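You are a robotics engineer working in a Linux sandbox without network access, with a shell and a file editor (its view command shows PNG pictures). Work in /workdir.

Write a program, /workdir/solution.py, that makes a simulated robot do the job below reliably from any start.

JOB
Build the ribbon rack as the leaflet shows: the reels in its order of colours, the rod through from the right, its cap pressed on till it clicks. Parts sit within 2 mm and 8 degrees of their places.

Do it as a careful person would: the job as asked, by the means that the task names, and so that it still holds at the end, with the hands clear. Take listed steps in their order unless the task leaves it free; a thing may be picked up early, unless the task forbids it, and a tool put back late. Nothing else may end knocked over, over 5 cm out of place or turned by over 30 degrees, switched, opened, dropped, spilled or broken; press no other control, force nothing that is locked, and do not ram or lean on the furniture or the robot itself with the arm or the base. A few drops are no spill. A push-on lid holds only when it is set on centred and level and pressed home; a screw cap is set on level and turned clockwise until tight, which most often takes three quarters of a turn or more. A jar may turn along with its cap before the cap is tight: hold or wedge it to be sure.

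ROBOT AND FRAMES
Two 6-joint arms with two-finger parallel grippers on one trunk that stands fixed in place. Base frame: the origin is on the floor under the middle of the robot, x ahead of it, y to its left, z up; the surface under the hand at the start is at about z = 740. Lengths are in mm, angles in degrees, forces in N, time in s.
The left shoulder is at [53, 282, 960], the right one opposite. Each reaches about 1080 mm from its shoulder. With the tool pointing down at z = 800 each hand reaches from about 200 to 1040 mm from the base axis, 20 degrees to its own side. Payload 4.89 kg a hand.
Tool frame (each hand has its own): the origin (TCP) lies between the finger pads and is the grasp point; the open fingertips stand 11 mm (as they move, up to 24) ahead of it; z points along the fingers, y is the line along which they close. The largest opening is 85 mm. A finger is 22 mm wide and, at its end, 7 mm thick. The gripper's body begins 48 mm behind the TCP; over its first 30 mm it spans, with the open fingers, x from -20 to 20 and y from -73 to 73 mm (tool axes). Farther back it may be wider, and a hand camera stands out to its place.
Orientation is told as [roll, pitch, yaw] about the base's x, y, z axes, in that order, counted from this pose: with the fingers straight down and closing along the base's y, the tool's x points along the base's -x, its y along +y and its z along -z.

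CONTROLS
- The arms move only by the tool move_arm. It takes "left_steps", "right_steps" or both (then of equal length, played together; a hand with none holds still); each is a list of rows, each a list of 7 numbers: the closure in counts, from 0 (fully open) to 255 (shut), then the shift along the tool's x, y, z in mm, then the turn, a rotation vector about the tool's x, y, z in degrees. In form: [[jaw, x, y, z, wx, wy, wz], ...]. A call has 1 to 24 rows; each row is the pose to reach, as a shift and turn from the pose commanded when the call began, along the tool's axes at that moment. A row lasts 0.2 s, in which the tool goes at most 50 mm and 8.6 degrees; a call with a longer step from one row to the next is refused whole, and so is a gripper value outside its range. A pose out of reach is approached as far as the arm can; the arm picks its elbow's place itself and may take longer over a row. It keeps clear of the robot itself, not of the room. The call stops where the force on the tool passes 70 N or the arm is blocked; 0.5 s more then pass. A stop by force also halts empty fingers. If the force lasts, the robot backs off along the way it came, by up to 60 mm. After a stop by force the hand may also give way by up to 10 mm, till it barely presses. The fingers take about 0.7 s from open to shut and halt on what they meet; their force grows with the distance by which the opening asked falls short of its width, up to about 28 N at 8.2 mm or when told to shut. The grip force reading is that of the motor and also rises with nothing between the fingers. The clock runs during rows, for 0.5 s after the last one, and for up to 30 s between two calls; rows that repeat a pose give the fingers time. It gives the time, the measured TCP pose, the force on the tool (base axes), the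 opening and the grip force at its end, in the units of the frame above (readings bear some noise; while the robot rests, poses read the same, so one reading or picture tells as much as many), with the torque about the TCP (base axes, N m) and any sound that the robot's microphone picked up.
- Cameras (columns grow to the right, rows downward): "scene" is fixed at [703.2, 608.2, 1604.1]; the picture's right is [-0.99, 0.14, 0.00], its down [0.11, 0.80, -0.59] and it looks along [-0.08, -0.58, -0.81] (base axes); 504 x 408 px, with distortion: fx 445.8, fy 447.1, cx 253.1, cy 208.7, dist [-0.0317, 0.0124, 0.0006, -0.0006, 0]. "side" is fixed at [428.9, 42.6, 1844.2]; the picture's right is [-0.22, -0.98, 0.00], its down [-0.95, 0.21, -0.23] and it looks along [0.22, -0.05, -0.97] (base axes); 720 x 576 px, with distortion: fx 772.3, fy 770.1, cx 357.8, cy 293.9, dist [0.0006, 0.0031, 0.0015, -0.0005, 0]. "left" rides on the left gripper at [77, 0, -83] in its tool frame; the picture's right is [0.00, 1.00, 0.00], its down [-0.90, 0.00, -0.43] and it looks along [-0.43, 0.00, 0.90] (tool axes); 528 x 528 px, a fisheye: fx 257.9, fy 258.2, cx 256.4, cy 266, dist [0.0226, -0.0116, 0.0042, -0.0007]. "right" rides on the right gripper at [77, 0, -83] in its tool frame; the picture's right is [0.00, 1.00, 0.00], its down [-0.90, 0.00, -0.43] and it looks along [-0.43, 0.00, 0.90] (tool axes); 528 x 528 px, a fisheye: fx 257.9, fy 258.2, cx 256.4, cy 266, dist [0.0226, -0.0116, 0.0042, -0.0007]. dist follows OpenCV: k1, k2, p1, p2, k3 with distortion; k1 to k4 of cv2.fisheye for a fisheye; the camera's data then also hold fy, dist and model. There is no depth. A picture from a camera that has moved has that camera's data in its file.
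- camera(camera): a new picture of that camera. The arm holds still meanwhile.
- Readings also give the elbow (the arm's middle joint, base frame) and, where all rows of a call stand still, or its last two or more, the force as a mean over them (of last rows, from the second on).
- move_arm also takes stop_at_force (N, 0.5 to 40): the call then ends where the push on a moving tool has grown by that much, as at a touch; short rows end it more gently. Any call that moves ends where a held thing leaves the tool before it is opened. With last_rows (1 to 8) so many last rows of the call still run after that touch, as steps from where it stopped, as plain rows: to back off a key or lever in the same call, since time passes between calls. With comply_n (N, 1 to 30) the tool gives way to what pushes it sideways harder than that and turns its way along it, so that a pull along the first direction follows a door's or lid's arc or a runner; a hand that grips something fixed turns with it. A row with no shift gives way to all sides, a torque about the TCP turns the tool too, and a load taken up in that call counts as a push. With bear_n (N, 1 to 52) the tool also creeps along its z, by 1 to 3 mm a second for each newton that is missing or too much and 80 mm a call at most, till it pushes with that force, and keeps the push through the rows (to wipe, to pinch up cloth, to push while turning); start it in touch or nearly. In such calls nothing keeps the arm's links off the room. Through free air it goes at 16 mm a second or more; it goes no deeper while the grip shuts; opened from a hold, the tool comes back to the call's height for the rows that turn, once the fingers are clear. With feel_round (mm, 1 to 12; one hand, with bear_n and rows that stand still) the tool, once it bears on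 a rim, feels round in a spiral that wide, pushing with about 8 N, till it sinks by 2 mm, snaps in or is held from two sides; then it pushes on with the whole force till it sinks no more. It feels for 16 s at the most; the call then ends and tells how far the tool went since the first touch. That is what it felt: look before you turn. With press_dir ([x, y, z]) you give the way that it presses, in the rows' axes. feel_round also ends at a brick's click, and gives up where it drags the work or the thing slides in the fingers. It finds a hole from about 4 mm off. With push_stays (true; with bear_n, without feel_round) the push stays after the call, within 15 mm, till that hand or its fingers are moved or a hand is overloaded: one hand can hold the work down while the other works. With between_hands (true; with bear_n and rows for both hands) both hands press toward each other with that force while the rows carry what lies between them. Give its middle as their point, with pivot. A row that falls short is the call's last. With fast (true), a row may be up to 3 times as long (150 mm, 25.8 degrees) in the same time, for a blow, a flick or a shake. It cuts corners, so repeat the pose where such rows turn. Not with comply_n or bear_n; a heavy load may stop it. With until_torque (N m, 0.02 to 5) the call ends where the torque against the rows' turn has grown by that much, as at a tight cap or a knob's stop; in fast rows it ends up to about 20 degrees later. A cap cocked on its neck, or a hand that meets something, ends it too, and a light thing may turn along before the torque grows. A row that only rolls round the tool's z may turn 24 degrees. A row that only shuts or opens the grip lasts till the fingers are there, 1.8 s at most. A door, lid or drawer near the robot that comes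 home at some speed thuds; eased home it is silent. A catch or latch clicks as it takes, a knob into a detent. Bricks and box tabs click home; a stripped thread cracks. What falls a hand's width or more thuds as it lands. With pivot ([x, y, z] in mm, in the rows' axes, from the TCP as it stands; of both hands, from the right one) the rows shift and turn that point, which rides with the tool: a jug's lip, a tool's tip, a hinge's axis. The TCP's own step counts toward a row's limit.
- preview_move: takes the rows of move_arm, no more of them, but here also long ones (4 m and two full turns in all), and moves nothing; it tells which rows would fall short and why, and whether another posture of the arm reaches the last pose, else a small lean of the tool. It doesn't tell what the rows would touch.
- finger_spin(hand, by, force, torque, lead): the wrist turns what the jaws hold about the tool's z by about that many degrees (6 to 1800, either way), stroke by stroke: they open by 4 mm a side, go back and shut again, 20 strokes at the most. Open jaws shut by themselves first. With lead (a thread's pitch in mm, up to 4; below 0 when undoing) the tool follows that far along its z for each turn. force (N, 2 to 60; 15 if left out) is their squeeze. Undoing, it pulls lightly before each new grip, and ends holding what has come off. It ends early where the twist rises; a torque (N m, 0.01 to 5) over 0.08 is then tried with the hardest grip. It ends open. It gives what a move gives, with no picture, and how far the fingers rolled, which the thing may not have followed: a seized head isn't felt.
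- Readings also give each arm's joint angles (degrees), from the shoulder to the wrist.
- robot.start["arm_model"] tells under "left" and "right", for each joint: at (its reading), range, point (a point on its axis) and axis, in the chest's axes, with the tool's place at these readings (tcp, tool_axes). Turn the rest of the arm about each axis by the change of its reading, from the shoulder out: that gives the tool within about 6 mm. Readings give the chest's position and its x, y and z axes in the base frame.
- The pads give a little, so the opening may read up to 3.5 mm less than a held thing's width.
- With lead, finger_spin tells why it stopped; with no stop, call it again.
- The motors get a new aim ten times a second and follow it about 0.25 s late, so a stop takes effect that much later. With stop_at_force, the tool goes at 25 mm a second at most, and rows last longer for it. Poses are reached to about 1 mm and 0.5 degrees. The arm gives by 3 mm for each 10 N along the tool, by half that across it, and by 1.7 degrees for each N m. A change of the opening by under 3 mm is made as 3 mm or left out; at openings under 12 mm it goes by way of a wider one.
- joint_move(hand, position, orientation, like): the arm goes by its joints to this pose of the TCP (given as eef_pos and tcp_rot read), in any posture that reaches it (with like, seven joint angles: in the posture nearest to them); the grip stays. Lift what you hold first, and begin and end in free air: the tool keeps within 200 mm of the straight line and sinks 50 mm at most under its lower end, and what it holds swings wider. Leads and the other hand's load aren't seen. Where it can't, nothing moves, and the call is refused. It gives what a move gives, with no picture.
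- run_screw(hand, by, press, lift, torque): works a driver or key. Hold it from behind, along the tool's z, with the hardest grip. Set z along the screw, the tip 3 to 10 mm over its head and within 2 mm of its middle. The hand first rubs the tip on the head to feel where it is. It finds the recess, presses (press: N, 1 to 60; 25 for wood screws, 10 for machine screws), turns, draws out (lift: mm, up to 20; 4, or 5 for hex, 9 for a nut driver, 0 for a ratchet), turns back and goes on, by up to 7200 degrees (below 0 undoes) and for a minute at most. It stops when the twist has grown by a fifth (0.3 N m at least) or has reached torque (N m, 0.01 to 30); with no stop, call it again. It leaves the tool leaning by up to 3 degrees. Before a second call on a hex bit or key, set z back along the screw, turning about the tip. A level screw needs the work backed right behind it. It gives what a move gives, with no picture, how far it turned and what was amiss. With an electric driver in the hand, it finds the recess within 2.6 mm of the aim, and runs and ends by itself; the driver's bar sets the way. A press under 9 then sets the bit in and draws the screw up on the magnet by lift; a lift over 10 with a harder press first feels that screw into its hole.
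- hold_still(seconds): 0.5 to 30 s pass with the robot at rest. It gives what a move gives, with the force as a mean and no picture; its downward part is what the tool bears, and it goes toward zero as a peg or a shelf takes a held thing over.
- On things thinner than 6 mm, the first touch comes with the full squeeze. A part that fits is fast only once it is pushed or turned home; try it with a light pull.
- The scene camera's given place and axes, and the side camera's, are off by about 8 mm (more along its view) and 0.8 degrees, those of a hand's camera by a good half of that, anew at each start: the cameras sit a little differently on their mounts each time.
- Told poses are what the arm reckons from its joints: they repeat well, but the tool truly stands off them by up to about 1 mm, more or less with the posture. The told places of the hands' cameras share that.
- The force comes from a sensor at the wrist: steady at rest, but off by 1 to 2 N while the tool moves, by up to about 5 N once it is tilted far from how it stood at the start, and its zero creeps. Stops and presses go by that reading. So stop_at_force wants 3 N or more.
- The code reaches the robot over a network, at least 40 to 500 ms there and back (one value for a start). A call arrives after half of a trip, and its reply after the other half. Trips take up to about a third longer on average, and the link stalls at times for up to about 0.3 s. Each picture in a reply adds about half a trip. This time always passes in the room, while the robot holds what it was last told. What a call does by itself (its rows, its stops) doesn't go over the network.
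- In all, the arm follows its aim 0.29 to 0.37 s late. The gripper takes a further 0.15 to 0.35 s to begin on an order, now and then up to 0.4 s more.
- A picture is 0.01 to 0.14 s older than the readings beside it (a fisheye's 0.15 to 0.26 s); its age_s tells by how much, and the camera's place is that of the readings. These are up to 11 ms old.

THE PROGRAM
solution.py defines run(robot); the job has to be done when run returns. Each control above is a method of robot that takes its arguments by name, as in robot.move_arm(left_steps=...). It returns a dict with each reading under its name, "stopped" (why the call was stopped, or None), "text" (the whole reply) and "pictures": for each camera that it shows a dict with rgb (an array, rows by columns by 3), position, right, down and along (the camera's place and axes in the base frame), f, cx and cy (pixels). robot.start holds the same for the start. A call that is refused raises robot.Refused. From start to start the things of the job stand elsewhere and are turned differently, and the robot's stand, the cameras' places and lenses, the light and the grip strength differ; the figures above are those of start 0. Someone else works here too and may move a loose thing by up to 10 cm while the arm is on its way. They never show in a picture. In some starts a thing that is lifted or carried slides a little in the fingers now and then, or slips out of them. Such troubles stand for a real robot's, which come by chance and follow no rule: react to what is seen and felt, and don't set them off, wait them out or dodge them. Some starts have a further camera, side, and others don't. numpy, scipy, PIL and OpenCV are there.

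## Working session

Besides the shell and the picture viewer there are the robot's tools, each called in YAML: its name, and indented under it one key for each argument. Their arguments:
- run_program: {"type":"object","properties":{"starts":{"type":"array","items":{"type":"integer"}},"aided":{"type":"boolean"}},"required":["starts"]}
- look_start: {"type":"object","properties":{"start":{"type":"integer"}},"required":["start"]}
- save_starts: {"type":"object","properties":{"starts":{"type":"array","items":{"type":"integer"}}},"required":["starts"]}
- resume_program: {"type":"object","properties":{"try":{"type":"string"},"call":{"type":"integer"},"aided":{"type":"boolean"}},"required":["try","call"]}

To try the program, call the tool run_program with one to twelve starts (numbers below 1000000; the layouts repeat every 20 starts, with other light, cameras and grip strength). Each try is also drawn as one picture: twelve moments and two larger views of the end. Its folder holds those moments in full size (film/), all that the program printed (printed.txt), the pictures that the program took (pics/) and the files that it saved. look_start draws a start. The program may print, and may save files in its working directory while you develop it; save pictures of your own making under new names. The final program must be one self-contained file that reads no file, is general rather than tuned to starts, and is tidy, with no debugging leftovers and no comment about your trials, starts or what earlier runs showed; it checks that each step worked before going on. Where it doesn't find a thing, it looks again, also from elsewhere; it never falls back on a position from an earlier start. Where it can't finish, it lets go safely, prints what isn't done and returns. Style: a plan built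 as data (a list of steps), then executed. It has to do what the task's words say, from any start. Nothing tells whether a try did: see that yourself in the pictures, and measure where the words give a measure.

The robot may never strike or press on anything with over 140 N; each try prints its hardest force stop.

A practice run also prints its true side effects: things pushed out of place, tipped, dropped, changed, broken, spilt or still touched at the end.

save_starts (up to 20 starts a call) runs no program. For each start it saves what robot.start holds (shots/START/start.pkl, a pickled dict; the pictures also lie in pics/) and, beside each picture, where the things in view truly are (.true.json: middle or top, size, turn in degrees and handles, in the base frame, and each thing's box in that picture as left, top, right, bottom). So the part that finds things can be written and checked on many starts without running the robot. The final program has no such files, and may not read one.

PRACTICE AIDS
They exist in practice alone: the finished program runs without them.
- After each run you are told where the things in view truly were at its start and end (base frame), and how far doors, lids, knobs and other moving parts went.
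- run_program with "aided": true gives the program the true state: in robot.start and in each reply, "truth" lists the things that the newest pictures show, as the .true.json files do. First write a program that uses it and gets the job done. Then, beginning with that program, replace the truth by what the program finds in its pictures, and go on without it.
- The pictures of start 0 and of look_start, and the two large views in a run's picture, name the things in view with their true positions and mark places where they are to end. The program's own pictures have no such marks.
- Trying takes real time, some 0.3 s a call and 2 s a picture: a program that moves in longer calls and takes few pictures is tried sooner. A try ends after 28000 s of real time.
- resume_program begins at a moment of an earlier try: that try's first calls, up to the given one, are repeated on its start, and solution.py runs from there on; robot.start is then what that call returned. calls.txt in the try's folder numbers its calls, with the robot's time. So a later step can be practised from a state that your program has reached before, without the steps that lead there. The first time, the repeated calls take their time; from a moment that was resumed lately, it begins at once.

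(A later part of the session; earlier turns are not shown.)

```bash
cd /workdir && cat src/00_head.py src/10_geometry.py src/20_parts.py
```

```text
"""Builds the ribbon rack: cheeks, dividers, reels, rod, cap and ruler.

Each part has a known shape. It is found by fitting that shape to the hand
cameras' pictures, taken with a grip that also suits its seat, measured in the
fingers beside the rack, and let in under a force guard. A part that is not
where it was, or that leaves the fingers, is searched for and taken again.
The job itself is the list PLAN at the end of the file.
"""
import collections
import contextlib
import functools
import itertools
import re
from dataclasses import dataclass, field, replace

import cv2
import numpy as np
from numpy.linalg import norm
from scipy.ndimage import maximum_filter1d
from scipy.optimize import least_squares, linear_sum_assignment
from scipy.spatial.transform import Rotation

TABLE = 740.0


class Setback(Exception):
    """Something did not go as planned; the step may be tried again."""


# --------------------------------------------------------------------------
# Poses (4 x 4 matrices, mm and degrees)
# --------------------------------------------------------------------------
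X, Y, Z = np.eye(3)


def pose(at=(0, 0, 0), axes=None):
    out = np.eye(4)
    out[:3, 3] = at
    if axes is not None:
        out[:3, :3] = axes
    return out


def turn(axis, degrees):
    return pose(axes=rotation(np.asarray(axis, float) * degrees))


def rotation(vector):
    return cv2.Rodrigues(np.radians(np.asarray(vector, float)))[0]


def rotation_vector(axes):
    return Rotation.from_matrix(axes[:3, :3]).as_rotvec(degrees=True)


def inverse(T):
    return pose(-T[:3, :3].T @ T[:3, 3], T[:3, :3].T)


def place(T, points):
    return np.asarray(points, float) @ T[:3, :3].T + T[:3, 3]


def shifted(T, by):
    return pose(by) @ T


def nudged(T, step, about=(0, 0, 0)):
    """T shifted by step[:3] and turned by step[3:] about a point, in its own axes."""
    axes = rotation(step[3:6])
    return T @ pose(step[:3] + about - axes @ about, axes)


def between(A, B, share):
    spin = rotation_vector(A[:3, :3].T @ B[:3, :3])
    return pose(A[:3, 3] + share * (B[:3, 3] - A[:3, 3]), A[:3, :3] @ rotation(share * spin))


def gap(A, B):
    """Distance and angle between two poses."""
    cosine = (np.sum(A[:3, :3] * B[:3, :3]) - 1) / 2
    return norm(A[:3, 3] - B[:3, 3]), np.degrees(np.arccos(np.clip(cosine, -1, 1)))


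def unit(v):
    return v / (norm(v, axis=-1, keepdims=True) + 1e-12)


def heading(T):
    return np.degrees(np.arctan2(T[1, 0], T[0, 0]))


def wrap(degrees):
    return (degrees + 180) % 360 - 180


def rolled_like(T, other):
    """T turned about its x axis so that its y axis is nearest to another's."""
    return T @ turn(X, np.degrees(np.arctan2(T[:3, 2] @ other[:3, 1], T[:3, 1] @ other[:3, 1])))


def on_table(x, y, yaw, height=0.0):
    return pose((x, y, TABLE + height)) @ turn(Z, yaw)


# --------------------------------------------------------------------------
# Shapes: convex solids for hiding and collisions, sampled edges for fitting
# --------------------------------------------------------------------------
ALONG_X = pose(axes=np.array([Y, Z, X]).T)


def arc(radius, centre=(0, 0), start=0, end=360, step=10):
    a = np.radians(np.arange(start, end + (end - start < 360), step))
    return np.c_[np.cos(a), np.sin(a)] * radius + centre


def rectangle(x0, x1, y0, y1):
    return np.array([(x0, y0), (x1, y0), (x1, y1), (x0, y1)], float)


class Shape:
    def __init__(self, spacing=3.0):
        self.spacing, self.solids, self.rows, self.hulls = spacing, [], [], []
        self.gleaming = False       # whether the edges drawn next are of polished metal

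    def edge(self, a, b, n1, n2, sharp=True):
        a, b = np.array(a, float), np.array(b, float)
        count = max(1, int(norm(b - a) / self.spacing + 0.41))
        for share in (np.arange(count) + 0.5) / count:
            self.rows.append([*(a + share * (b - a)), *unit(b - a), *n1, *n2, sharp, self.gleaming])

    def mark(self, outline, z, up=1, frame=pose()):
        """A closed line on a flat face: the rim of a hole or a printed ring."""
        ring = place(frame, np.c_[outline, np.full(len(outline), z)])
        normal = frame[:3, 2] * up
        for a, b in zip(ring, np.roll(ring, -1, 0)):
            self.edge(a, b, normal, normal)
        return self

    def prism(self, outline, z0, z1, frame=pose(), rims=(True, True), ribs=True, lowest=-np.inf):
        """A convex outline (counter-clockwise), drawn out along the frame's z."""
        low, high = (place(frame, np.c_[outline, np.full(len(outline), z)]) for z in (z0, z1))
        up = frame[:3, 2]
        sides = unit(np.cross(np.roll(low, -1, 0) - low, up))
        normals = np.vstack([sides, -up, up])
        offsets = np.r_[np.sum(sides * low, 1), -up @ low[0], up @ high[0]]
        corners = np.vstack([low, high])
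        middle = corners.mean(0)
        self.solids.append((normals, offsets, middle, norm(corners - middle, axis=1).max()))
        self.hulls.append(corners)
        for i, side in enumerate(sides):
            j = (i + 1) % len(sides)
            raised = max(low[i, 2], low[j, 2]) > lowest
            if rims[0] and raised:
                self.edge(low[i], low[j], side, -up)
            if rims[1] and raised:
                self.edge(high[i], high[j], side, up)
            if ribs and low[i, 2] > lowest:
                self.edge(low[i], high[i], sides[i - 1], side, sides[i - 1] @ side < 0.8)
        return self

    def box(self, x0, x1, y0, y1, z0, z1, **options):
        return self.prism(rectangle(x0, x1, y0, y1), z0, z1, **options)

    def add(self, other, at):
        back = at[:3, :3].T
        self.rows += list(np.c_[place(at, other.points), other.tangents @ back, other.n1 @ back, other.n2 @ back,
                                other.sharp, other.shiny])
        self.solids += [(normals @ back, offsets + normals @ back @ at[:3, 3], place(at, middle), radius)
                        for normals, offsets, middle, radius in other.solids]
        self.hulls += [place(at, hull) for hull in other.hulls]
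        return self

    def done(self):
        rows = np.array(self.rows)
        self.points, self.tangents, self.n1, self.n2 = (rows[:, i:i + 3] for i in (0, 3, 6, 9))
        self.sharp, self.shiny = rows[:, 12] > 0, rows[:, 13] > 0
        self.corners = np.vstack(self.hulls)
        self.lows, self.highs = np.array([(hull.min(0), hull.max(0)) for hull in self.hulls]).transpose(1, 0, 2)
        self.low, self.high = self.corners.min(0), self.corners.max(0)
        self.middle = (self.low + self.high) / 2
        self.radius = norm(self.corners - self.middle, axis=1).max()
        return self

    def distance(self, points):
        """Least distance of each point from the solids (below 0 inside)."""
        return np.min([(points @ n.T - d).max(-1) for n, d, _, _ in self.solids], 0)

    def filling(self, solids, count=90):
        """Points spread through some of the solids."""
        chance = np.random.default_rng(0)
        corners = np.vstack([self.hulls[i] for i in solids])
        points = chance.uniform(corners.min(0), corners.max(0), (40 * count, 3))
        inside = [(points @ self.solids[i][0].T < self.solids[i][1]).all(1) for i in solids]
        return points[np.any(inside, 0)][:count]

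    def hides(self, points, eye, grown=-0.15):
        """Which points have a solid between them and the eye."""
        hidden = np.zeros(len(points), bool)
        rays = eye - points
        length = norm(rays, axis=1) + 1e-9
        for normals, offsets, middle, radius in self.solids:
            near = np.flatnonzero(norm(np.cross(middle - points, rays), axis=1) < (radius + 3) * length)
            if len(near):
                speed = rays[near] @ normals.T
                at = (offsets + grown - points[near] @ normals.T) / np.where(speed == 0, 1e-12, speed)
                enter = np.where(speed < 0, at, 0).max(1)
                leave = np.where(speed >= 0, at, 1).min(1)
                hidden[near] |= enter < leave
        return hidden

    def outline(self, eye):
        """Indices of the edge samples that show from the eye."""
        rays = unit(eye - self.points)
        f1, f2 = np.sum(rays * self.n1, 1), np.sum(rays * self.n2, 1)
        shown = np.flatnonzero(np.where(self.sharp, np.maximum(f1, f2) > 0.12, f1 * f2 < 0))
        return shown[~self.hides(self.points[shown], eye)]


def clearance(moving, poses, fixed, at, reach=12.0):
    """Least distance between a shape at any of some poses and another shape, up to reach."""
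    relative = inverse(at) @ np.asarray(poses)
    centres = (moving.lows + moving.highs) / 2 @ relative[:, :3, :3].transpose(0, 2, 1) + relative[:, None, :3, 3]
    halves = (moving.highs - moving.lows) / 2 @ np.abs(relative[:, :3, :3]).transpose(0, 2, 1) + reach
    relative = relative[((centres + halves > fixed.low) & (centres - halves < fixed.high)).all(2).any(1)]
    least = reach
    if not len(relative):
        return least
    for solid, other, frames in ((fixed, moving, relative), (moving, fixed, np.linalg.inv(relative))):
        points = (other.points @ frames[:, :3, :3].transpose(0, 2, 1) + frames[:, None, :3, 3]).reshape(-1, 3)
        points = points[((points > solid.low - reach) & (points < solid.high + reach)).all(1)]
        near = ((points > solid.lows[:, None] - reach) & (points < solid.highs[:, None] + reach)).all(2)
        for i in np.flatnonzero(near.any(1)):
            normals, offsets = solid.solids[i][:2]
            least = min(least, (points[near[i]] @ normals.T - offsets).max(1).min())
    return least


# --------------------------------------------------------------------------
# The kit. Rack axes: x along the rod from left to right, y to the back, z up.
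# Every part is drawn as it sits in the rack.
# --------------------------------------------------------------------------
PITCH = 31.8
AXIS_Y, AXIS_Z, ROD_Z = 13.0, 50.0, 49.4
SLOT_FLOOR, BASE_TOP, CRADLE_TOP = 8.0, 20.0, 36.0
CHEEK_X, CHEEK_FACE = 113.3, 117.8
PEG_X, PEG_Y, PEG_TOP = 90.0, -39.5, 30.0
ROD_LENGTH, KNOB_LENGTH, CAP_LENGTH = 254.0, 18.0, 22.0
HOLDER_SLOTS = [(46 * i - 69, 45 * j, 5) for i in range(4) for j in (-1, 1)]
ACROSS = turn(Z, 90)
EITHER_WAY = pose(), turn(Z, 180)


def base_shape():
    shape = Shape(4).box(-127, 127, -53, 53, 0, BASE_TOP)
    slots = [((i - 2.5) * PITCH, 2.9) for i in range(6)] + [(-CHEEK_X, 4.9), (CHEEK_X, 4.9)]
    for x, half in slots:
        shape.mark(rectangle(x - half, x + half, AXIS_Y - 24.4, AXIS_Y + 24.4), BASE_TOP)
    for bay, side in itertools.product(range(-3, 4), (1, -1)):
        wedge = np.array([(8.2, BASE_TOP), (24, BASE_TOP), (24, CRADLE_TOP - 0.2)])[::side]
        shape.prism(wedge * (side, 1) + (AXIS_Y, 0), bay * PITCH - 12, bay * PITCH + 12, ALONG_X,
                    lowest=BASE_TOP + 0.1)
    for x in (-PEG_X, PEG_X):
        shape.prism(arc(2.7, (x, PEG_Y), step=30), BASE_TOP, PEG_TOP, rims=(False, True))
    return shape.done()


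def add_plate(shape, thickness, height, at=(0, 0, 0)):
    frame = pose(at) @ ALONG_X
    outline = np.vstack([[(-24.07, 0), (24.07, 0)], arc(24.07, (0, height - 24), 0, 180)])
    shape.prism(outline, -thickness / 2, thickness / 2, frame)
    for side in (1, -1):
        shape.mark(arc(4.75, (0, 42), step=30), side * thickness / 2, side, frame)
    return shape


def reel_shape():
    shape = Shape(4).prism(arc(25.6), -9.8, 9.8, ALONG_X)
    for side in (1, -1):
        shape.prism(arc(27), *sorted((9.8 * side, 11 * side)), ALONG_X, rims=(side < 0, side > 0), ribs=False)
        shape.mark(arc(11, step=20), side * 11, side, ALONG_X)
        shape.mark(arc(6, step=30), side * 11, side, ALONG_X)
    return shape.done()


def cap_shape():
    shape = Shape().prism(arc(11.1, step=15), 2 - CAP_LENGTH, 0, ALONG_X, rims=(False, True))
    shape.prism(arc(9, step=15), -CAP_LENGTH, 2 - CAP_LENGTH, ALONG_X, rims=(True, False), ribs=False)
    return shape.mark(arc(4.2, step=30), 0, 1, ALONG_X).done()


def knob_shape():
    shape = Shape().prism(arc(11, step=15), 0, KNOB_LENGTH - 2, ALONG_X, rims=(True, False))
    return shape.prism(arc(9, step=15), KNOB_LENGTH - 2, KNOB_LENGTH, ALONG_X, rims=(False, True), ribs=False).done()


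def rod_shape():
    shape = knob_shape()
    shape.spacing, shape.gleaming = 6, True
    shape.prism(arc(4, step=22.5), 6 - ROD_LENGTH, 0, ALONG_X, rims=(False, False))
    shape.prism(arc(1.5, step=60), -ROD_LENGTH, 6 - ROD_LENGTH, ALONG_X, rims=(True, False), ribs=False)
    return shape.done()


def ruler_shape():
    shape = Shape(4).box(-100, 100, -9, 9, 0, 10)
    for x, (z, up) in itertools.product((-PEG_X, PEG_X), ((10, 1), (0, -1))):
        shape.mark(arc(3.5, (x, 0), step=20), z, up)
    return shape.done()


def holder_shape(plates=()):
    shape = Shape(5).box(-90, 90, -80, 80, 0, 15)
    for at in plates:
        add_plate(shape, 6, 68, at)
    return shape.done()


def stand_shape():
    shape = Shape(5).box(-91, 91, -12, 12, 0, 4)
    for x, y in itertools.product((-85, 85), (-8.2, 8.2)):
        shape.box(x - 6, x + 6, y - 3.8, y + 3.8, 4, 22)
    return shape.done()


def room_shape():
    """The leaflet on its easel, the wall and the sill, from the middle of the leaflet's foot."""
    across = pose(axes=np.array([X, Z, -Y]).T)
    shape = Shape(10)
    for z in np.arange(0, 260, 26):
        step = np.array([(0.57 * z, z), (195, z), (195, z + 26), (0.57 * (z + 26), z + 26)])
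        shape.prism(step, -210, 210, across, ribs=False)
    shape.spacing = 60
    return shape.box(195, 400, -700, 700, 0, 900).box(135, 200, -700, 700, 255, 380).done()


def fingertip(opening):
    """How far the fingertips stand ahead of the TCP."""
    return float(np.interp(opening, (0, 13, 35, 53, 70, 85), (24, 24.3, 23.3, 20.7, 16.5, 11)))


@functools.lru_cache(maxsize=None)
def gripper_shape(opening, camera=True):
    tip, g = fingertip(opening), opening / 2
    shape = Shape(4)
    for side in (1, -1):
        def mirrored(points):
            return (np.array(points, float) * (side, 1))[::side]
        shape.spacing = 3
        shape.prism(mirrored(rectangle(g, g + 7, tip - 38, tip)), -11, 11, ALONG_X)
        shape.prism(mirrored(rectangle(g + 7, g + 13.5, tip - 42, tip - 7)), -8, 8, ALONG_X)
        shape.spacing = 5
        linkage = cv2.convexHull(np.float32([(g + 1, tip - 38), (g + 13, tip - 38), (g + 34, tip - 44),
                                             (70, -72), (70, -96), (7, -96), (7, -64)]))[:, 0]
        shape.prism(mirrored(linkage), -19, 19, ALONG_X)
    shape.prism(np.array([(-43, -103), (43, -103), (43, -80), (22, -47), (-22, -47), (-43, -80)]), -16, 16, ALONG_X)
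    shape.spacing = 7
    shape.box(-57, -28, -19, 19, -122, -82)
    if camera:
        across = pose(axes=np.array([X, Z, -Y]).T)
        housing = np.array([(37, -130), (76, -118), (102, -106), (92, -84), (72, -70), (37, -116)])
        shape.prism(housing, -14, 14, across)
    shape.spacing = 12
    return shape.prism(arc(39, step=20), -200, -102).done()


# Colour ranges against the table's: (red over blue), (green over both), (lightness), as logarithms.
PAINTS = {
    "table": ((-0.22, 0.17), (-0.07, 0.07), (-0.9, 0.6)),
    "paper": ((0.15, 0.55), (-0.08, 0.1), (0.08, 2)),
    "wood": ((0.4, 1.7), (-0.05, 0.22), (-1.3, 2)),
    "pale": ((0.4, 1.15), (-0.02, 0.17), (-0.9, 2)),
    "dark": ((0.38, 1.5), (-0.2, 0.05), (-3, -0.05)),
    "brass": ((0.35, 1.8), (0.04, 0.5), (-0.7, 2)),
}
WHITE = 0.28                        # white's red over blue, against the table's
RIBBONS = {"red": -26, "orange": 4, "yellow": 27, "green": 90, "blue": -175, "purple": -112, "pink": -52}  # hues

# How far a fit may shift (mm) and turn (degrees) a pose along each axis.
RESTING = np.array([4, 4, 0.5, 0.2, 0.2, 4])
LOOSE = np.array([4, 4, 4, 6, 6, 6])
PINCHED = np.array([4, 0.8, 4, 1.5, 8, 1.5])
SETTLED = np.array([1, 1, 0.5, 0.2, 0.2, 0.5])
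CLAMPED = np.array([4, 0.01, 4, 0.01, 8, 0.01])
BEDDED = np.array([4, 0.8, 4, 0.5, 1, 0.5])
SEATED = np.array([2, 0.4, 0.4, 0.6, 0.8, 0.8])
SLOTTED = np.array([1, 4, 4, 6, 2, 1])


@dataclass(eq=False)
class Pinch:
    """A way to take a part: the pads close along the y axis of a frame that lies in it."""
    width: float
    face: tuple                     # x and z ranges over which the pads can bear
    holds: list                     # x, z and how far the fingertips reach past there; the best first
    onto: list                      # the poses in which a part that is held so is put down
    frame: np.ndarray = field(default_factory=pose)
    flips: tuple = (0, 180)         # turns of the tool about its own axis
    slack: int = 18                 # how much wider than the part the fingers open to take it

    @property
    def wide(self):
        return min(85, self.width + self.slack)

    @property
    def loose(self):
        return self.width + 6


@dataclass(eq=False)
class Kind:
    shape: Shape
    rests: list                     # the poses in which it can lie on a table, the usual one first
    pinches: list = ()              # the first one suits its seat; the others get it out of awkward places
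    painted: tuple = (0,)           # which of its solids show its paint
    round: bool = False             # the same all round its x axis
    twins: tuple = (pose(),)        # the ways round in which it is the same
    guises: tuple = (pose(),)       # the ways round in which it only looks much the same
    approach: tuple = (0, 0, 20)    # from its seat to where it is lined up
    leans: tuple = (0,)             # angles about its x at which it can go in
    short: float = 1.0              # it may be let go this far short of its seat
    track: tuple = (0,)             # how far along the rod from its seat it may be found
    play: float = 0.0               # and how far from it it still counts as seated
    sway: tuple = (0,)              # angles at which it may lean in its slot
    slip: np.ndarray = field(default_factory=lambda: PINCHED)       # its leeway in the fingers
    bulk: Shape = None              # what of it no other part can pass through
    filling: np.ndarray = field(init=False)

    def __post_init__(self):
        self.bulk, self.filling = self.bulk or self.shape, self.shape.filling(self.painted)


def lying(height, tilt=90):
    return pose((0, 0, height)) @ turn(Y, -tilt)


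def rolled(height, roll=90):
    return pose((0, 0, height)) @ turn(X, roll)


def plate_kind(thickness, height, grips):
    half, middle = thickness / 2, height / 2
    flat, erect, on_edge = lying(half), pose(), rolled(24)
    pinches = [Pinch(48, (-half, half, 1, height - 24), [(0, z, 5) for z in grips], [flat, erect]),
               Pinch(height, (-half, half, -6, 6), [(0, 0, 5), (0, 0, 1)], [flat], rolled(middle)),
               Pinch(thickness, (-24, 24, 0, height - 8), [(0, middle, 0), (0, middle, -12)], [erect, on_edge], ACROSS)]
    return Kind(add_plate(Shape(), thickness, height).done(), [flat, erect, on_edge], pinches, twins=EITHER_WAY,
                approach=(0, 0, 44), short=6, play=1, sway=(0, -2, 2, -4, 4))


def reel_kind():
    flat, on_rim = lying(11), lying(27, 0)
    pinches = [Pinch(54, (-11, 11, 0, 0), [(0, 0, 12), (0, 0, 7)], [flat, on_rim]),
               Pinch(22, (-19, 19, -19, 19), [(0, 0, 4), (0, 0, -8)], [on_rim], ACROSS)]
    return Kind(reel_shape(), [flat, on_rim], pinches, round=True, twins=EITHER_WAY, approach=(0, 0, 72), short=7,
                track=(0, -1.5, 1.5, -3, 3), play=2.5)


def rod_kind():
    in_stand, on_top = lying(20, 0), lying(11, 1.6)
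    pinches = [Pinch(8, (-240, -2, 0, 0), [(x, 0, 10) for x in (-58, -72, -90)], [on_top], flips=(0,)),
               Pinch(8, (-240, -2, 0, 0), [(x, 0, 8) for x in (-105, -125, -80, -150, -45, -25)], [on_top])]
    return Kind(rod_shape(), [in_stand, on_top], pinches, round=True, approach=(ROD_LENGTH + 12, 0, 0),
                leans=(0, 20, -20), short=121, track=range(0, 200, 3), play=1, slip=CLAMPED, bulk=knob_shape())


def cap_kind():
    rests = [lying(0, -90), lying(11, 0), lying(CAP_LENGTH)]
    pinches = [Pinch(22, (-20, 0, 0, 0), [(-13, 0, 8), (-13, 0, 4)], rests),
               Pinch(22, (-7, 7, -7, 7), [(0, 0, 6), (0, 0, 1)], rests[1:2], shifted(ACROSS, -11 * X))]
    return Kind(cap_shape(), rests, pinches, round=True, guises=(pose(), shifted(turn(Z, 180), -CAP_LENGTH * X)),
                approach=(-28, 0, 0), leans=(0, 20, -20), short=10, track=range(0, -16, -2), play=1, slip=BEDDED)


def ruler_kind():
    toppling, overturned = [rolled(16, 45)], tuple(rolled(10, 180) @ way for way in EITHER_WAY)
    pinches = [Pinch(18, (-95, 95, 0.5, 10), [(x, 9, 5) for x in (0, -30, 30)], [pose()]),
               Pinch(10, (-95, 95, -9, 9), [(x, 0, 0) for x in (0, -30, 30)], toppling, rolled(5))]
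    return Kind(ruler_shape(), [pose(), rolled(9)], pinches, twins=EITHER_WAY + overturned,
                approach=(0, 0, 22), leans=(0, 5, -5), short=6.5)


BASE = Kind(base_shape(), [pose()], [Pinch(48, (-12, 12, 21, 35), [(0, 28, 6)], [pose()], pose(AXIS_Y * Y))])
CHEEK = plate_kind(9, 78, (38, 42, 34, 24, 14))
DIVIDER = plate_kind(5, 66, (35, 38, 31, 24, 14))
PLATES = CHEEK, DIVIDER
REEL, ROD, CAP, RULER = reel_kind(), rod_kind(), cap_kind(), ruler_kind()
FULL_HOLDER = Kind(holder_shape(HOLDER_SLOTS), [pose()], painted=range(1, 9))
HOLDER = Kind(holder_shape(), [pose()])
STAND = Kind(stand_shape(), [pose()])
ROOM = Kind(room_shape(), [pose()])


@dataclass(eq=False)
class Thing:
    name: str
    kind: Kind
    paint: str = None
    pose: np.ndarray = None         # where it is, or was last seen
    leeway: np.ndarray = None       # how it is free to move there; None while it is lost
    home: np.ndarray = None         # its place in the rack, from when its turn has come
    seat: np.ndarray = None         # just how it sits there, once it does
    spurned: list = field(default_factory=list)     # tool poses with which taking it has failed

    @property
    def shape(self):
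        return self.kind.shape

    @property
    def middle(self):
        return place(self.pose, self.shape.middle)
```

```bash
cd /workdir && cat src/40_arm.py src/50_bench.py
```

```text
# --------------------------------------------------------------------------
# Arms
# --------------------------------------------------------------------------
DOWN = np.diag([-1.0, 1.0, -1.0])
MIRROR = np.diag([1.0, -1.0, 1.0, 1.0])
FOOT = np.array([60.0, -420.0, 960.0])          # of the right arm; the left one is its mirror image
UPPER_ARM, FOREARM, WRIST_SIDE, WRIST_LINK, HAND_LENGTH = 425.0, 392.0, 134.0, 100.0, 242.0
LINK_RADIUS = 62.0
STAND_CORNER = np.array([150.0, 805.0])         # x and z of the front edge of the robot's own stand
BOWL = np.array([-Z] + [(*(r * p), -np.sqrt(1 - r * r)) for r in (0.6, 0.95) for p in arc(1, step=45)])
SHUT = 255


class Link:
    """The robot's controls and its newest readings."""

    def __init__(self, robot):
        self.robot, self.readings = robot, dict(robot.start)
        self.clicked = False

    def call(self, control, **arguments):
        try:
            reply = getattr(self.robot, control)(**arguments)
        except self.robot.Refused as refusal:
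            raise Setback(f"the robot refused a call: {refusal}") from None
        self.readings.update(reply)
        self.clicked |= bool(re.search("heard.*(click|snap)", reply["text"]))
        return reply


@dataclass
class Posture:
    roll: float                     # the last joint's angle
    strain: float                   # grows toward the limits of reach; 1 at the limit
    joints: np.ndarray              # points along the forearm and the wrist


def wrist_axes(at, z):
    """For the right arm: the wrist's middle, the arm's sideways axis and the wrist link's direction."""
    wrist = at - HAND_LENGTH * z
    x, y, _ = wrist - FOOT
    swing = np.arctan2(y, x) - np.arcsin(min(1.0, WRIST_SIDE / np.hypot(x, y)))
    side = np.array([-np.sin(swing), np.cos(swing), 0])
    return wrist, side, unit(np.cross(z, side))


def spaced(start, goals, mm):
    """The way through some poses in steps that suit a row."""
    path = []
    for goal in goals:
        distance, angle = gap(start, goal)
        count = int(max(distance / mm, angle / 6.8, 0.001) + 0.9999)
        path += [between(start, goal, (i + 1) / count) for i in range(count)]
        start = goal
    return path


class Hand:
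    def __init__(self, link, side):
        self.link, self.side = link, side
        self.mount, self.offset = pose(), np.zeros(3)
        self.jaw = 0
        self.load = None            # the thing in the fingers
        self.held = None            # its pose in the tool's frame
        self.pinch = None           # how it is held
        self.backing = False        # it stands behind the rod's knob

    def reading(self, name):
        return self.link.readings[f"{self.side}_{name}"]

    @property
    def tool(self):
        axes = Rotation.from_euler("xyz", self.reading("tcp_rot"), degrees=True).as_matrix() @ DOWN
        return pose(self.reading("eef_pos") + self.offset, axes)

    @property
    def width(self):
        return self.reading("width")

    @property
    def busy(self):
        return self.backing or self.load is not None

    @property
    def shape(self):
        return gripper_shape(round(85 * (1 - self.jaw / SHUT) if self.load is None else self.width))

    def sided(self, tool):
        """Turns a pose of the right hand into this hand's, and back."""
        return MIRROR @ tool @ MIRROR if self.side == "left" else tool

    def posture(self, tool):
        tool = self.sided(tool)
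        x, z = tool[:3, 0], tool[:3, 2]
        wrist, side, link = wrist_axes(tool[:3, 3], z)
        end = wrist - WRIST_LINK * link - WRIST_SIDE * side
        span = min(norm(end - FOOT), UPPER_ARM + FOREARM)
        along = (UPPER_ARM ** 2 - FOREARM ** 2 + span ** 2) / (2 * span)
        toward = unit(end - FOOT)
        elbow = FOOT + along * toward + np.sqrt(max(UPPER_ARM ** 2 - along ** 2, 0)) * np.cross(toward, side)
        roll = np.degrees(np.arctan2(np.cross(x, link) @ z, -link @ x))
        joints = np.array([wrist + 50 * z, wrist, wrist - WRIST_LINK * link, end, (2 * end + elbow) / 3])
        off_the_stand = max(1, (joints[:, ::2] - STAND_CORNER).max(1).min())
        strain = max(abs(roll) / 168, (norm(end - FOOT) - 400) / 400, 265 / span, z @ side / 0.96, z @ side / -0.8,
                     260 / norm((wrist - FOOT)[:2]), (LINK_RADIUS + 15) / off_the_stand)
        return Posture(roll, strain, joints * self.sided(pose((1, 1, 1)))[:3, 3])

    def sweep(self, start, goal):
        """Poses on the straight way between two, turning as the wrist can."""
        first, last = self.posture(start).roll, self.posture(goal).roll
        start, goal = self.sided(start), self.sided(goal)
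        distance, angle = gap(start, goal)
        path = []
        for share in np.linspace(0, 1, int(max(distance / 14, abs(last - first) / 2.1, angle / 2.1)) + 2):
            at, z = (start[:3, k] + share * (goal[:3, k] - start[:3, k]) for k in (3, 2))
            z = unit(z)
            x = rotation(z * (first + share * (last - first))) @ -wrist_axes(at, z)[2]
            path.append(self.sided(pose(at, np.array([x, np.cross(z, x), z]).T)))

    def rows(self, path):
        """As many of the path's first poses as one call takes."""
        back = inverse(self.tool)
        steps = itertools.takewhile(lambda step: gap(step, pose())[1] < 120, (back @ p for p in path[:24]))
        return [[self.jaw, *map(float, step[:3, 3]), *map(float, rotation_vector(step))] for step in steps]

    def move(self, *goals, mm=45, guard=None):
        """Goes straight through some poses. Tells whether a touch or a jam ended that early."""
        path = [*goals, goals[-1], goals[-1]]
        options = {"stop_at_force": guard} if guard else {}
        for _ in range(20):
            path = spaced(self.tool, path, mm)
            rows = self.rows(path)
            stopped = self.link.call("move_arm", **{f"{self.side}_steps": rows}, **options)["stopped"]
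            if self.load:
                self.load.pose = self.tool @ self.held
            self.check_load()
            path = path[len(rows):]
            if stopped or len(path) < 2:
                return bool(stopped)
        return True

    def check_load(self):
        thing = self.load
        if thing and self.width < max(self.pinch.width - 4.5, 2):
            self.load = thing.leeway = None
            raise Setback(f"the {thing.name} has left the {self.side} hand")

    def set_jaw(self, opening):
        self.jaw = int(np.clip(SHUT * (1 - opening / 85), 0, SHUT))

    def fingers(self, opening):
        self.set_jaw(opening)
        self.link.call("move_arm", **{f"{self.side}_steps": [[self.jaw, 0, 0, 0, 0, 0, 0]] * 2})

    def look(self):
        view = View(self, self.link.call("camera", camera=self.side)["pictures"][self.side])
        self.check_load()
        return view


# --------------------------------------------------------------------------
# The bench: what stands where, and how the hands get about and look at it
# --------------------------------------------------------------------------
PARKED = pose((420, -520, 1020), DOWN)
HEADROOM = 12.0
SHOWN = 0.55                        # share of a part's edges that show when it is there


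class Bench:
    def __init__(self, robot):
        link = Link(robot)
        self.left, self.right = self.hands = Hand(link, "left"), Hand(link, "right")
        things = [Thing("leaflet", ROOM), Thing("base", BASE, "wood"), Thing("holder", HOLDER),
                  Thing("stand", STAND), Thing("rod", ROD, "dark"), Thing("cap", CAP, "dark"),
                  Thing("ruler", RULER, "brass")]
        things += [Thing(f"{side} cheek", CHEEK, "dark") for side in ("left", "right")]
        things += [Thing(f"divider {n}", DIVIDER, "pale") for n in range(1, 7)]
        things += [Thing(f"{colour} reel", REEL, colour) for colour in RIBBONS]
        self.things = {thing.name: thing for thing in things}
        self.base, self.room = self.things["base"], self.things["leaflet"]
        self.table = None           # x and y ranges of the table top
        self.done = set()           # titles of the steps that are done
        self.askew = itertools.cycle((0, 30, -30))      # each search looks from other sides than the last

    def known(self, *without):
        placed = (t for t in self.things.values() if t.pose is not None and t not in without)
        return [t for t in placed if t.leeway is not None or t is self.base]

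    def riders(self, thing):
        """The parts that go with a thing: for the base, those that sit in it."""
        return [t for t in self.things.values() if t.seat is not None and thing is self.base]

    def searcher(self, thing, views):
        whole, riders = thing, self.riders(thing)
        if riders:
            shape = Shape().add(thing.shape, pose())
            for part in riders:
                shape.add(part.shape, part.seat)
            whole = Thing("rack", Kind(shape.done(), thing.kind.rests), thing.paint)
        return Search(whole, views, self.known(thing, *riders))

    def other(self, hand):
        return self.right if hand is self.left else self.left

    def note(self, thing, at, leeway=RESTING):
        """Records where a thing is; what sits in the base goes with the base."""
        thing.pose, thing.leeway = at, leeway
        for part in self.riders(thing):
            part.pose = at @ part.seat

    def lose(self, thing):
        thing.leeway = thing.seat = None
        self.done.discard(thing.name)

    # ---- room to move ----

    def skyline(self, *without):
        """How high things stand on the table map, each made wider by the headroom."""
        heights = np.zeros(TableMap.SIZE, np.float32)
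        hulls = [place(t.pose, hull) for t in self.known(*without) for hull in t.shape.hulls]
        for hull in sorted(hulls, key=lambda h: h[:, 2].max()):
            if hull[:, 2].max() < TABLE + 300:
                outline = cv2.convexHull(TableMap.cells(hull).astype(np.int32))
                cv2.fillConvexPoly(heights, outline, float(hull[:, 2].max() - TABLE))
        return TableMap.widened(heights, HEADROOM)

    def arm_room(self, hand, tool, skyline):
        """Clearance of the arm behind a tool pose; below 0 where it does not reach."""
        posture = hand.posture(tool)
        if posture.strain > 1:
            return -1.0
        under = posture.joints[:, None] + LINK_RADIUS * BOWL
        over = under[..., 2] - TABLE - sample(skyline, TableMap.cells(under), cv2.INTER_NEAREST)
        beside = ROOM.shape.distance(place(inverse(self.room.pose), posture.joints)) - LINK_RADIUS
        return min(over.min(), beside.min()) - 8

    def clearance(self, shape, poses, *without):
        """Least distance of a shape at some poses from the known things, up to 12 mm."""
        margins = {thing: 8 * (thing is self.room) for thing in self.known(*without)}
        return min([12] + [clearance(shape, poses, t.shape, t.pose, 12 + m) - m for t, m in margins.items()])

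    def travel(self, hand, goal):
        """Goes to a pose, as high over the table as the things on the way demand."""
        if not self.other(hand).busy:
            self.park(self.other(hand))
        self.cross(hand, goal)

    def park(self, hand):
        if gap(hand.tool, hand.sided(PARKED))[0] > 20:
            self.cross(hand, hand.sided(PARKED))

    def cross(self, hand, goal):
        skyline = self.skyline(hand.load)
        points = hand.shape.points[::2]
        if hand.load:
            points = np.vstack([points, place(hand.held, hand.load.shape.points)])
        for _ in range(3):
            path = hand.sweep(hand.tool, goal)
            needs = []
            for tool in path:
                arm = hand.posture(tool).joints[:, None] + LINK_RADIUS * BOWL
                body = np.vstack([place(tool, points), arm.reshape(-1, 3)])
                ground = TABLE + sample(skyline, TableMap.cells(body), cv2.INTER_NEAREST)
                needs.append(max(0, (ground + HEADROOM - body[:, 2]).max()))
            needs = maximum_filter1d(needs, 7)
            lifts = np.minimum(np.maximum.accumulate(needs), np.maximum.accumulate(needs[::-1])[::-1])
            way = [shifted(tool, lift * Z) for tool, lift in zip(path, lifts)]
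            hand.move(*way[:-1:3], way[-1], goal, mm=45)
            distance, angle = gap(hand.tool, goal)
            if distance < 3 and angle < 1.5:
                return
        raise Setback(f"the {hand.side} hand did not get where it was sent")

    # ---- looking ----

    def viewpoint(self, hand, target, distance, yaw, slant):
        """The free pose nearest to one whose camera looks at a point along yaw, slanted from straight down."""
        skyline, options = self.skyline(), []
        for turned, leaned, farther in itertools.product(range(-180, 180, 15), (0, 12, -12, 25, 40), (0, 50)):
            tool = turn(Z, yaw + turned) @ turn(Y, 25 - slant - leaned) @ pose(axes=DOWN)
            tool = shifted(tool, target - place(tool @ CAMERA, (0, -0.1 * distance, distance + farther)))
            options.append((abs(turned) + 2 * abs(leaned) + farther, tool))
        shape, other = gripper_shape(85), self.other(hand)
        bulky = [(ROOM.shape, self.room.pose)] + [(other.shape, other.tool)] * other.busy
        for _, tool in sorted(options, key=lambda option: option[0]):
            points = place(tool, shape.points)
            over = points[:, 2] - TABLE - sample(skyline, TableMap.cells(points), cv2.INTER_NEAREST)
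            if (over.min() > 15 and self.arm_room(hand, tool, skyline) > 10
                    and all(clearance(shape, [tool], *obstacle, 30) >= 30 for obstacle in bulky)):
                return tool
        raise Setback(f"the {hand.side} hand finds no place to look from")

    def look_at(self, hand, target, distance, yaw, slant):
        hand.set_jaw(0 if hand.load else 85)
        self.travel(hand, self.viewpoint(hand, np.asarray(target, float), distance, yaw, slant))
        return hand.look()

    def overview(self, height=975):
        """Pictures of the whole table."""
        views = []
        for hand, ys in ((self.right, (-180, -460)), (self.left, (100, 380))):
            hand.set_jaw(85)
            for x, y in ((500, ys[0]), (760, ys[0]), (760, ys[1]), (500, ys[1])):
                tool = pose((x, y, height), DOWN)
                if self.room.leeway is None:
                    hand.move(tool)
                else:
                    self.travel(hand, tool)
                views.append(hand.look())
            hand.move(hand.sided(PARKED))
        return views

    def refined(self, thing, views, at, leeway):
        """A fit of a thing from a pose that is close to the true one."""
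        guess = Guess(thing.shape, at, leeway, self.base.pose[:3, :3])
        fit(views, [guess], [(t.shape, t.pose) for t in self.known(thing)], (3, 2, 1.5))
        return guess

    def shows(self, thing, views, mm, degrees):
        """Tells whether the views show a thing about where it was, and if so updates its pose."""
        search = self.searcher(thing, views)
        guesses = [search.near(thing.pose @ guise, mm, degrees, thing.leeway) for guise in thing.kind.guises]
        guess = max(guesses, key=lambda guess: guess.merit + 0.05 * (guess is guesses[0]))
        if guess.likely:
            self.note(thing, guess.pose, thing.leeway)
            if thing is self.base:
                level = on_table(*guess.pose[:2, 3], heading(guess.pose))
                self.note(thing, self.refined(thing, views, level, SETTLED).pose)
        return guess.likely

    def sight(self, thing, views, mm=4, degrees=3):
        """Updates a thing's pose from some views; it counts as lost if they do not show it."""
        if not self.shows(thing, views, mm, degrees):
            self.lose(thing)
            raise Setback(f"the {thing.name} is not where it was")

    def in_rack(self, thing, views):
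        """The best fit of a part at its place in the rack."""
        starts = (self.base.pose @ nudged(thing.home, np.array([x, 0, 0, 0, lean, 0]), 6 * Z)
                  for x in thing.kind.track for lean in thing.kind.sway)
        guess = max((self.refined(thing, views, at, SEATED) for at in starts), key=lambda guess: guess.quality)
        guess.merit, guess.leeway = SURE + guess.quality - SHOWN, LOOSE
        return guess

    def shows_in_rack(self, thing, views):
        """Tells whether the views show a part at its place in the rack, and if so notes it there."""
        guess = self.in_rack(thing, views)
        if guess.merit > SURE:
            self.note(thing, guess.pose, LOOSE)
        return guess.merit > SURE

    def shows_held(self, hand, views):
        """Tells whether the views show the hand's load, and if so notes how it lies in the fingers."""
        thing = hand.load
        guess = self.searcher(thing, views).near(thing.pose, 4, 6, thing.kind.slip, hand.tool[:3, :3])
        if guess.likely:
            thing.pose, hand.held = guess.pose, inverse(hand.tool) @ guess.pose
        return guess.likely

    def measure(self, hand, views):
        """Finds the held part and the base; a hand over the rack stands back if its load hides too much."""
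        if not self.shows_held(hand, views):
            raise Setback(f"the {hand.load.name} does not show in the fingers")
        if hand.load.kind is ROD:
            self.sight(self.base, views, 2, 1)
        elif not self.shows(self.base, views, 2, 1):
            here = hand.tool
            self.sight(self.base, [self.look_at(hand, self.base.middle, 290, heading(here) + 180, 25)], 2, 1)
            self.travel(hand, here)

    def search(self, thing, views, rests, around=None):
        """Fits of a thing at the likeliest spots, the best first."""
        area = TableMap.area(*self.table)
        if around is not None:
            area &= TableMap.area(*np.repeat(around[:2], 2) + (-150, 150, -150, 150))
        search = self.searcher(thing, views)
        spots = search.spots(area, 16 if thing.paint is None else 5 if rests else 3)
        guesses = [search.at(spot, rests) for spot in spots + ([] if around is None else [around[:2]])]
        if around is not None and rests and thing is not self.base:
            guesses += [search.near(thing.pose, 4, 4, LOOSE), search.below(thing.pose)]
        if thing.home is not None and thing.kind in PLATES:
            guesses.append(search.tipped(self.base.pose @ thing.home))
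        for guess in guesses:
            guess.merit -= self.doubt(thing, guess, search)
        if thing.home is not None:
            guesses.append(self.in_rack(thing, views))
        return sorted(guesses, key=lambda guess: -guess.merit)

    def doubt(self, thing, guess, search):
        """What speaks against a fit: a wrong hue, or a place that is off the table or taken up already."""
        x0, x1, y0, y1 = self.table
        middle = place(guess.pose, thing.shape.middle)[:2]
        outside = norm(middle - np.clip(middle, (x0 + 20, y0), (x1, y1)))
        sunk = 0 if guess.leeway is RESTING else TABLE - place(guess.pose, thing.shape.corners)[:, 2].min()
        slotted = sunk < -3 and (abs(guess.pose[2, 0]) < 0.2 if thing.kind in PLATES else thing.kind is RULER)
        holders = [self.base, self.things["holder"]] if slotted else []
        others = self.known(thing, self.room, *self.riders(thing), *holders)
        overlap = -min([0] + [clearance(thing.kind.bulk, [guess.pose], t.kind.bulk, t.pose) for t in others])
        hue = search.hue_error(guess.pose, thing.paint) if thing.paint in RIBBONS else 0
        return outside / 10 + max(0, sunk - 2) / 4 + max(0, overlap - 3) / 4 + max(0, hue - 16) / 15

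    def find(self, thing):
        """Looks for a lost thing: where it was last seen, then from elsewhere, then all over the table."""
        views, around = [], None if thing.pose is None else place(thing.pose, thing.kind.filling.mean(0))
        askew = next(self.askew)
        for look in range(3 if around is None else 0, 4):
            if look < 3:
                hand = self.left if around[1] > 0 else self.right
                yaw = (0, 90, -90)[look] * (-1 if hand is self.left else 1) + askew
                views.append(self.look_at(hand, (*around[:2], TABLE + 20), 240, yaw, 15 if look else 5))
            else:
                views, around = views + self.overview(950), None
            guesses = self.search(thing, views, thing.kind.rests, around)
            if look and thing is not self.base and all(guess.merit < SURE + 0.5 for guess in guesses):
                guesses += self.search(thing, views, None, around)
            best = max(guesses, key=lambda guess: guess.merit + 0.1 * (guess.leeway is RESTING), default=None)
            if best and (best.merit > SURE if look else best.merit > SURE + 0.3 and best.leeway is RESTING):
                return self.note(thing, best.pose, best.leeway)
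        raise Setback(f"the {thing.name} is nowhere to be seen")
```

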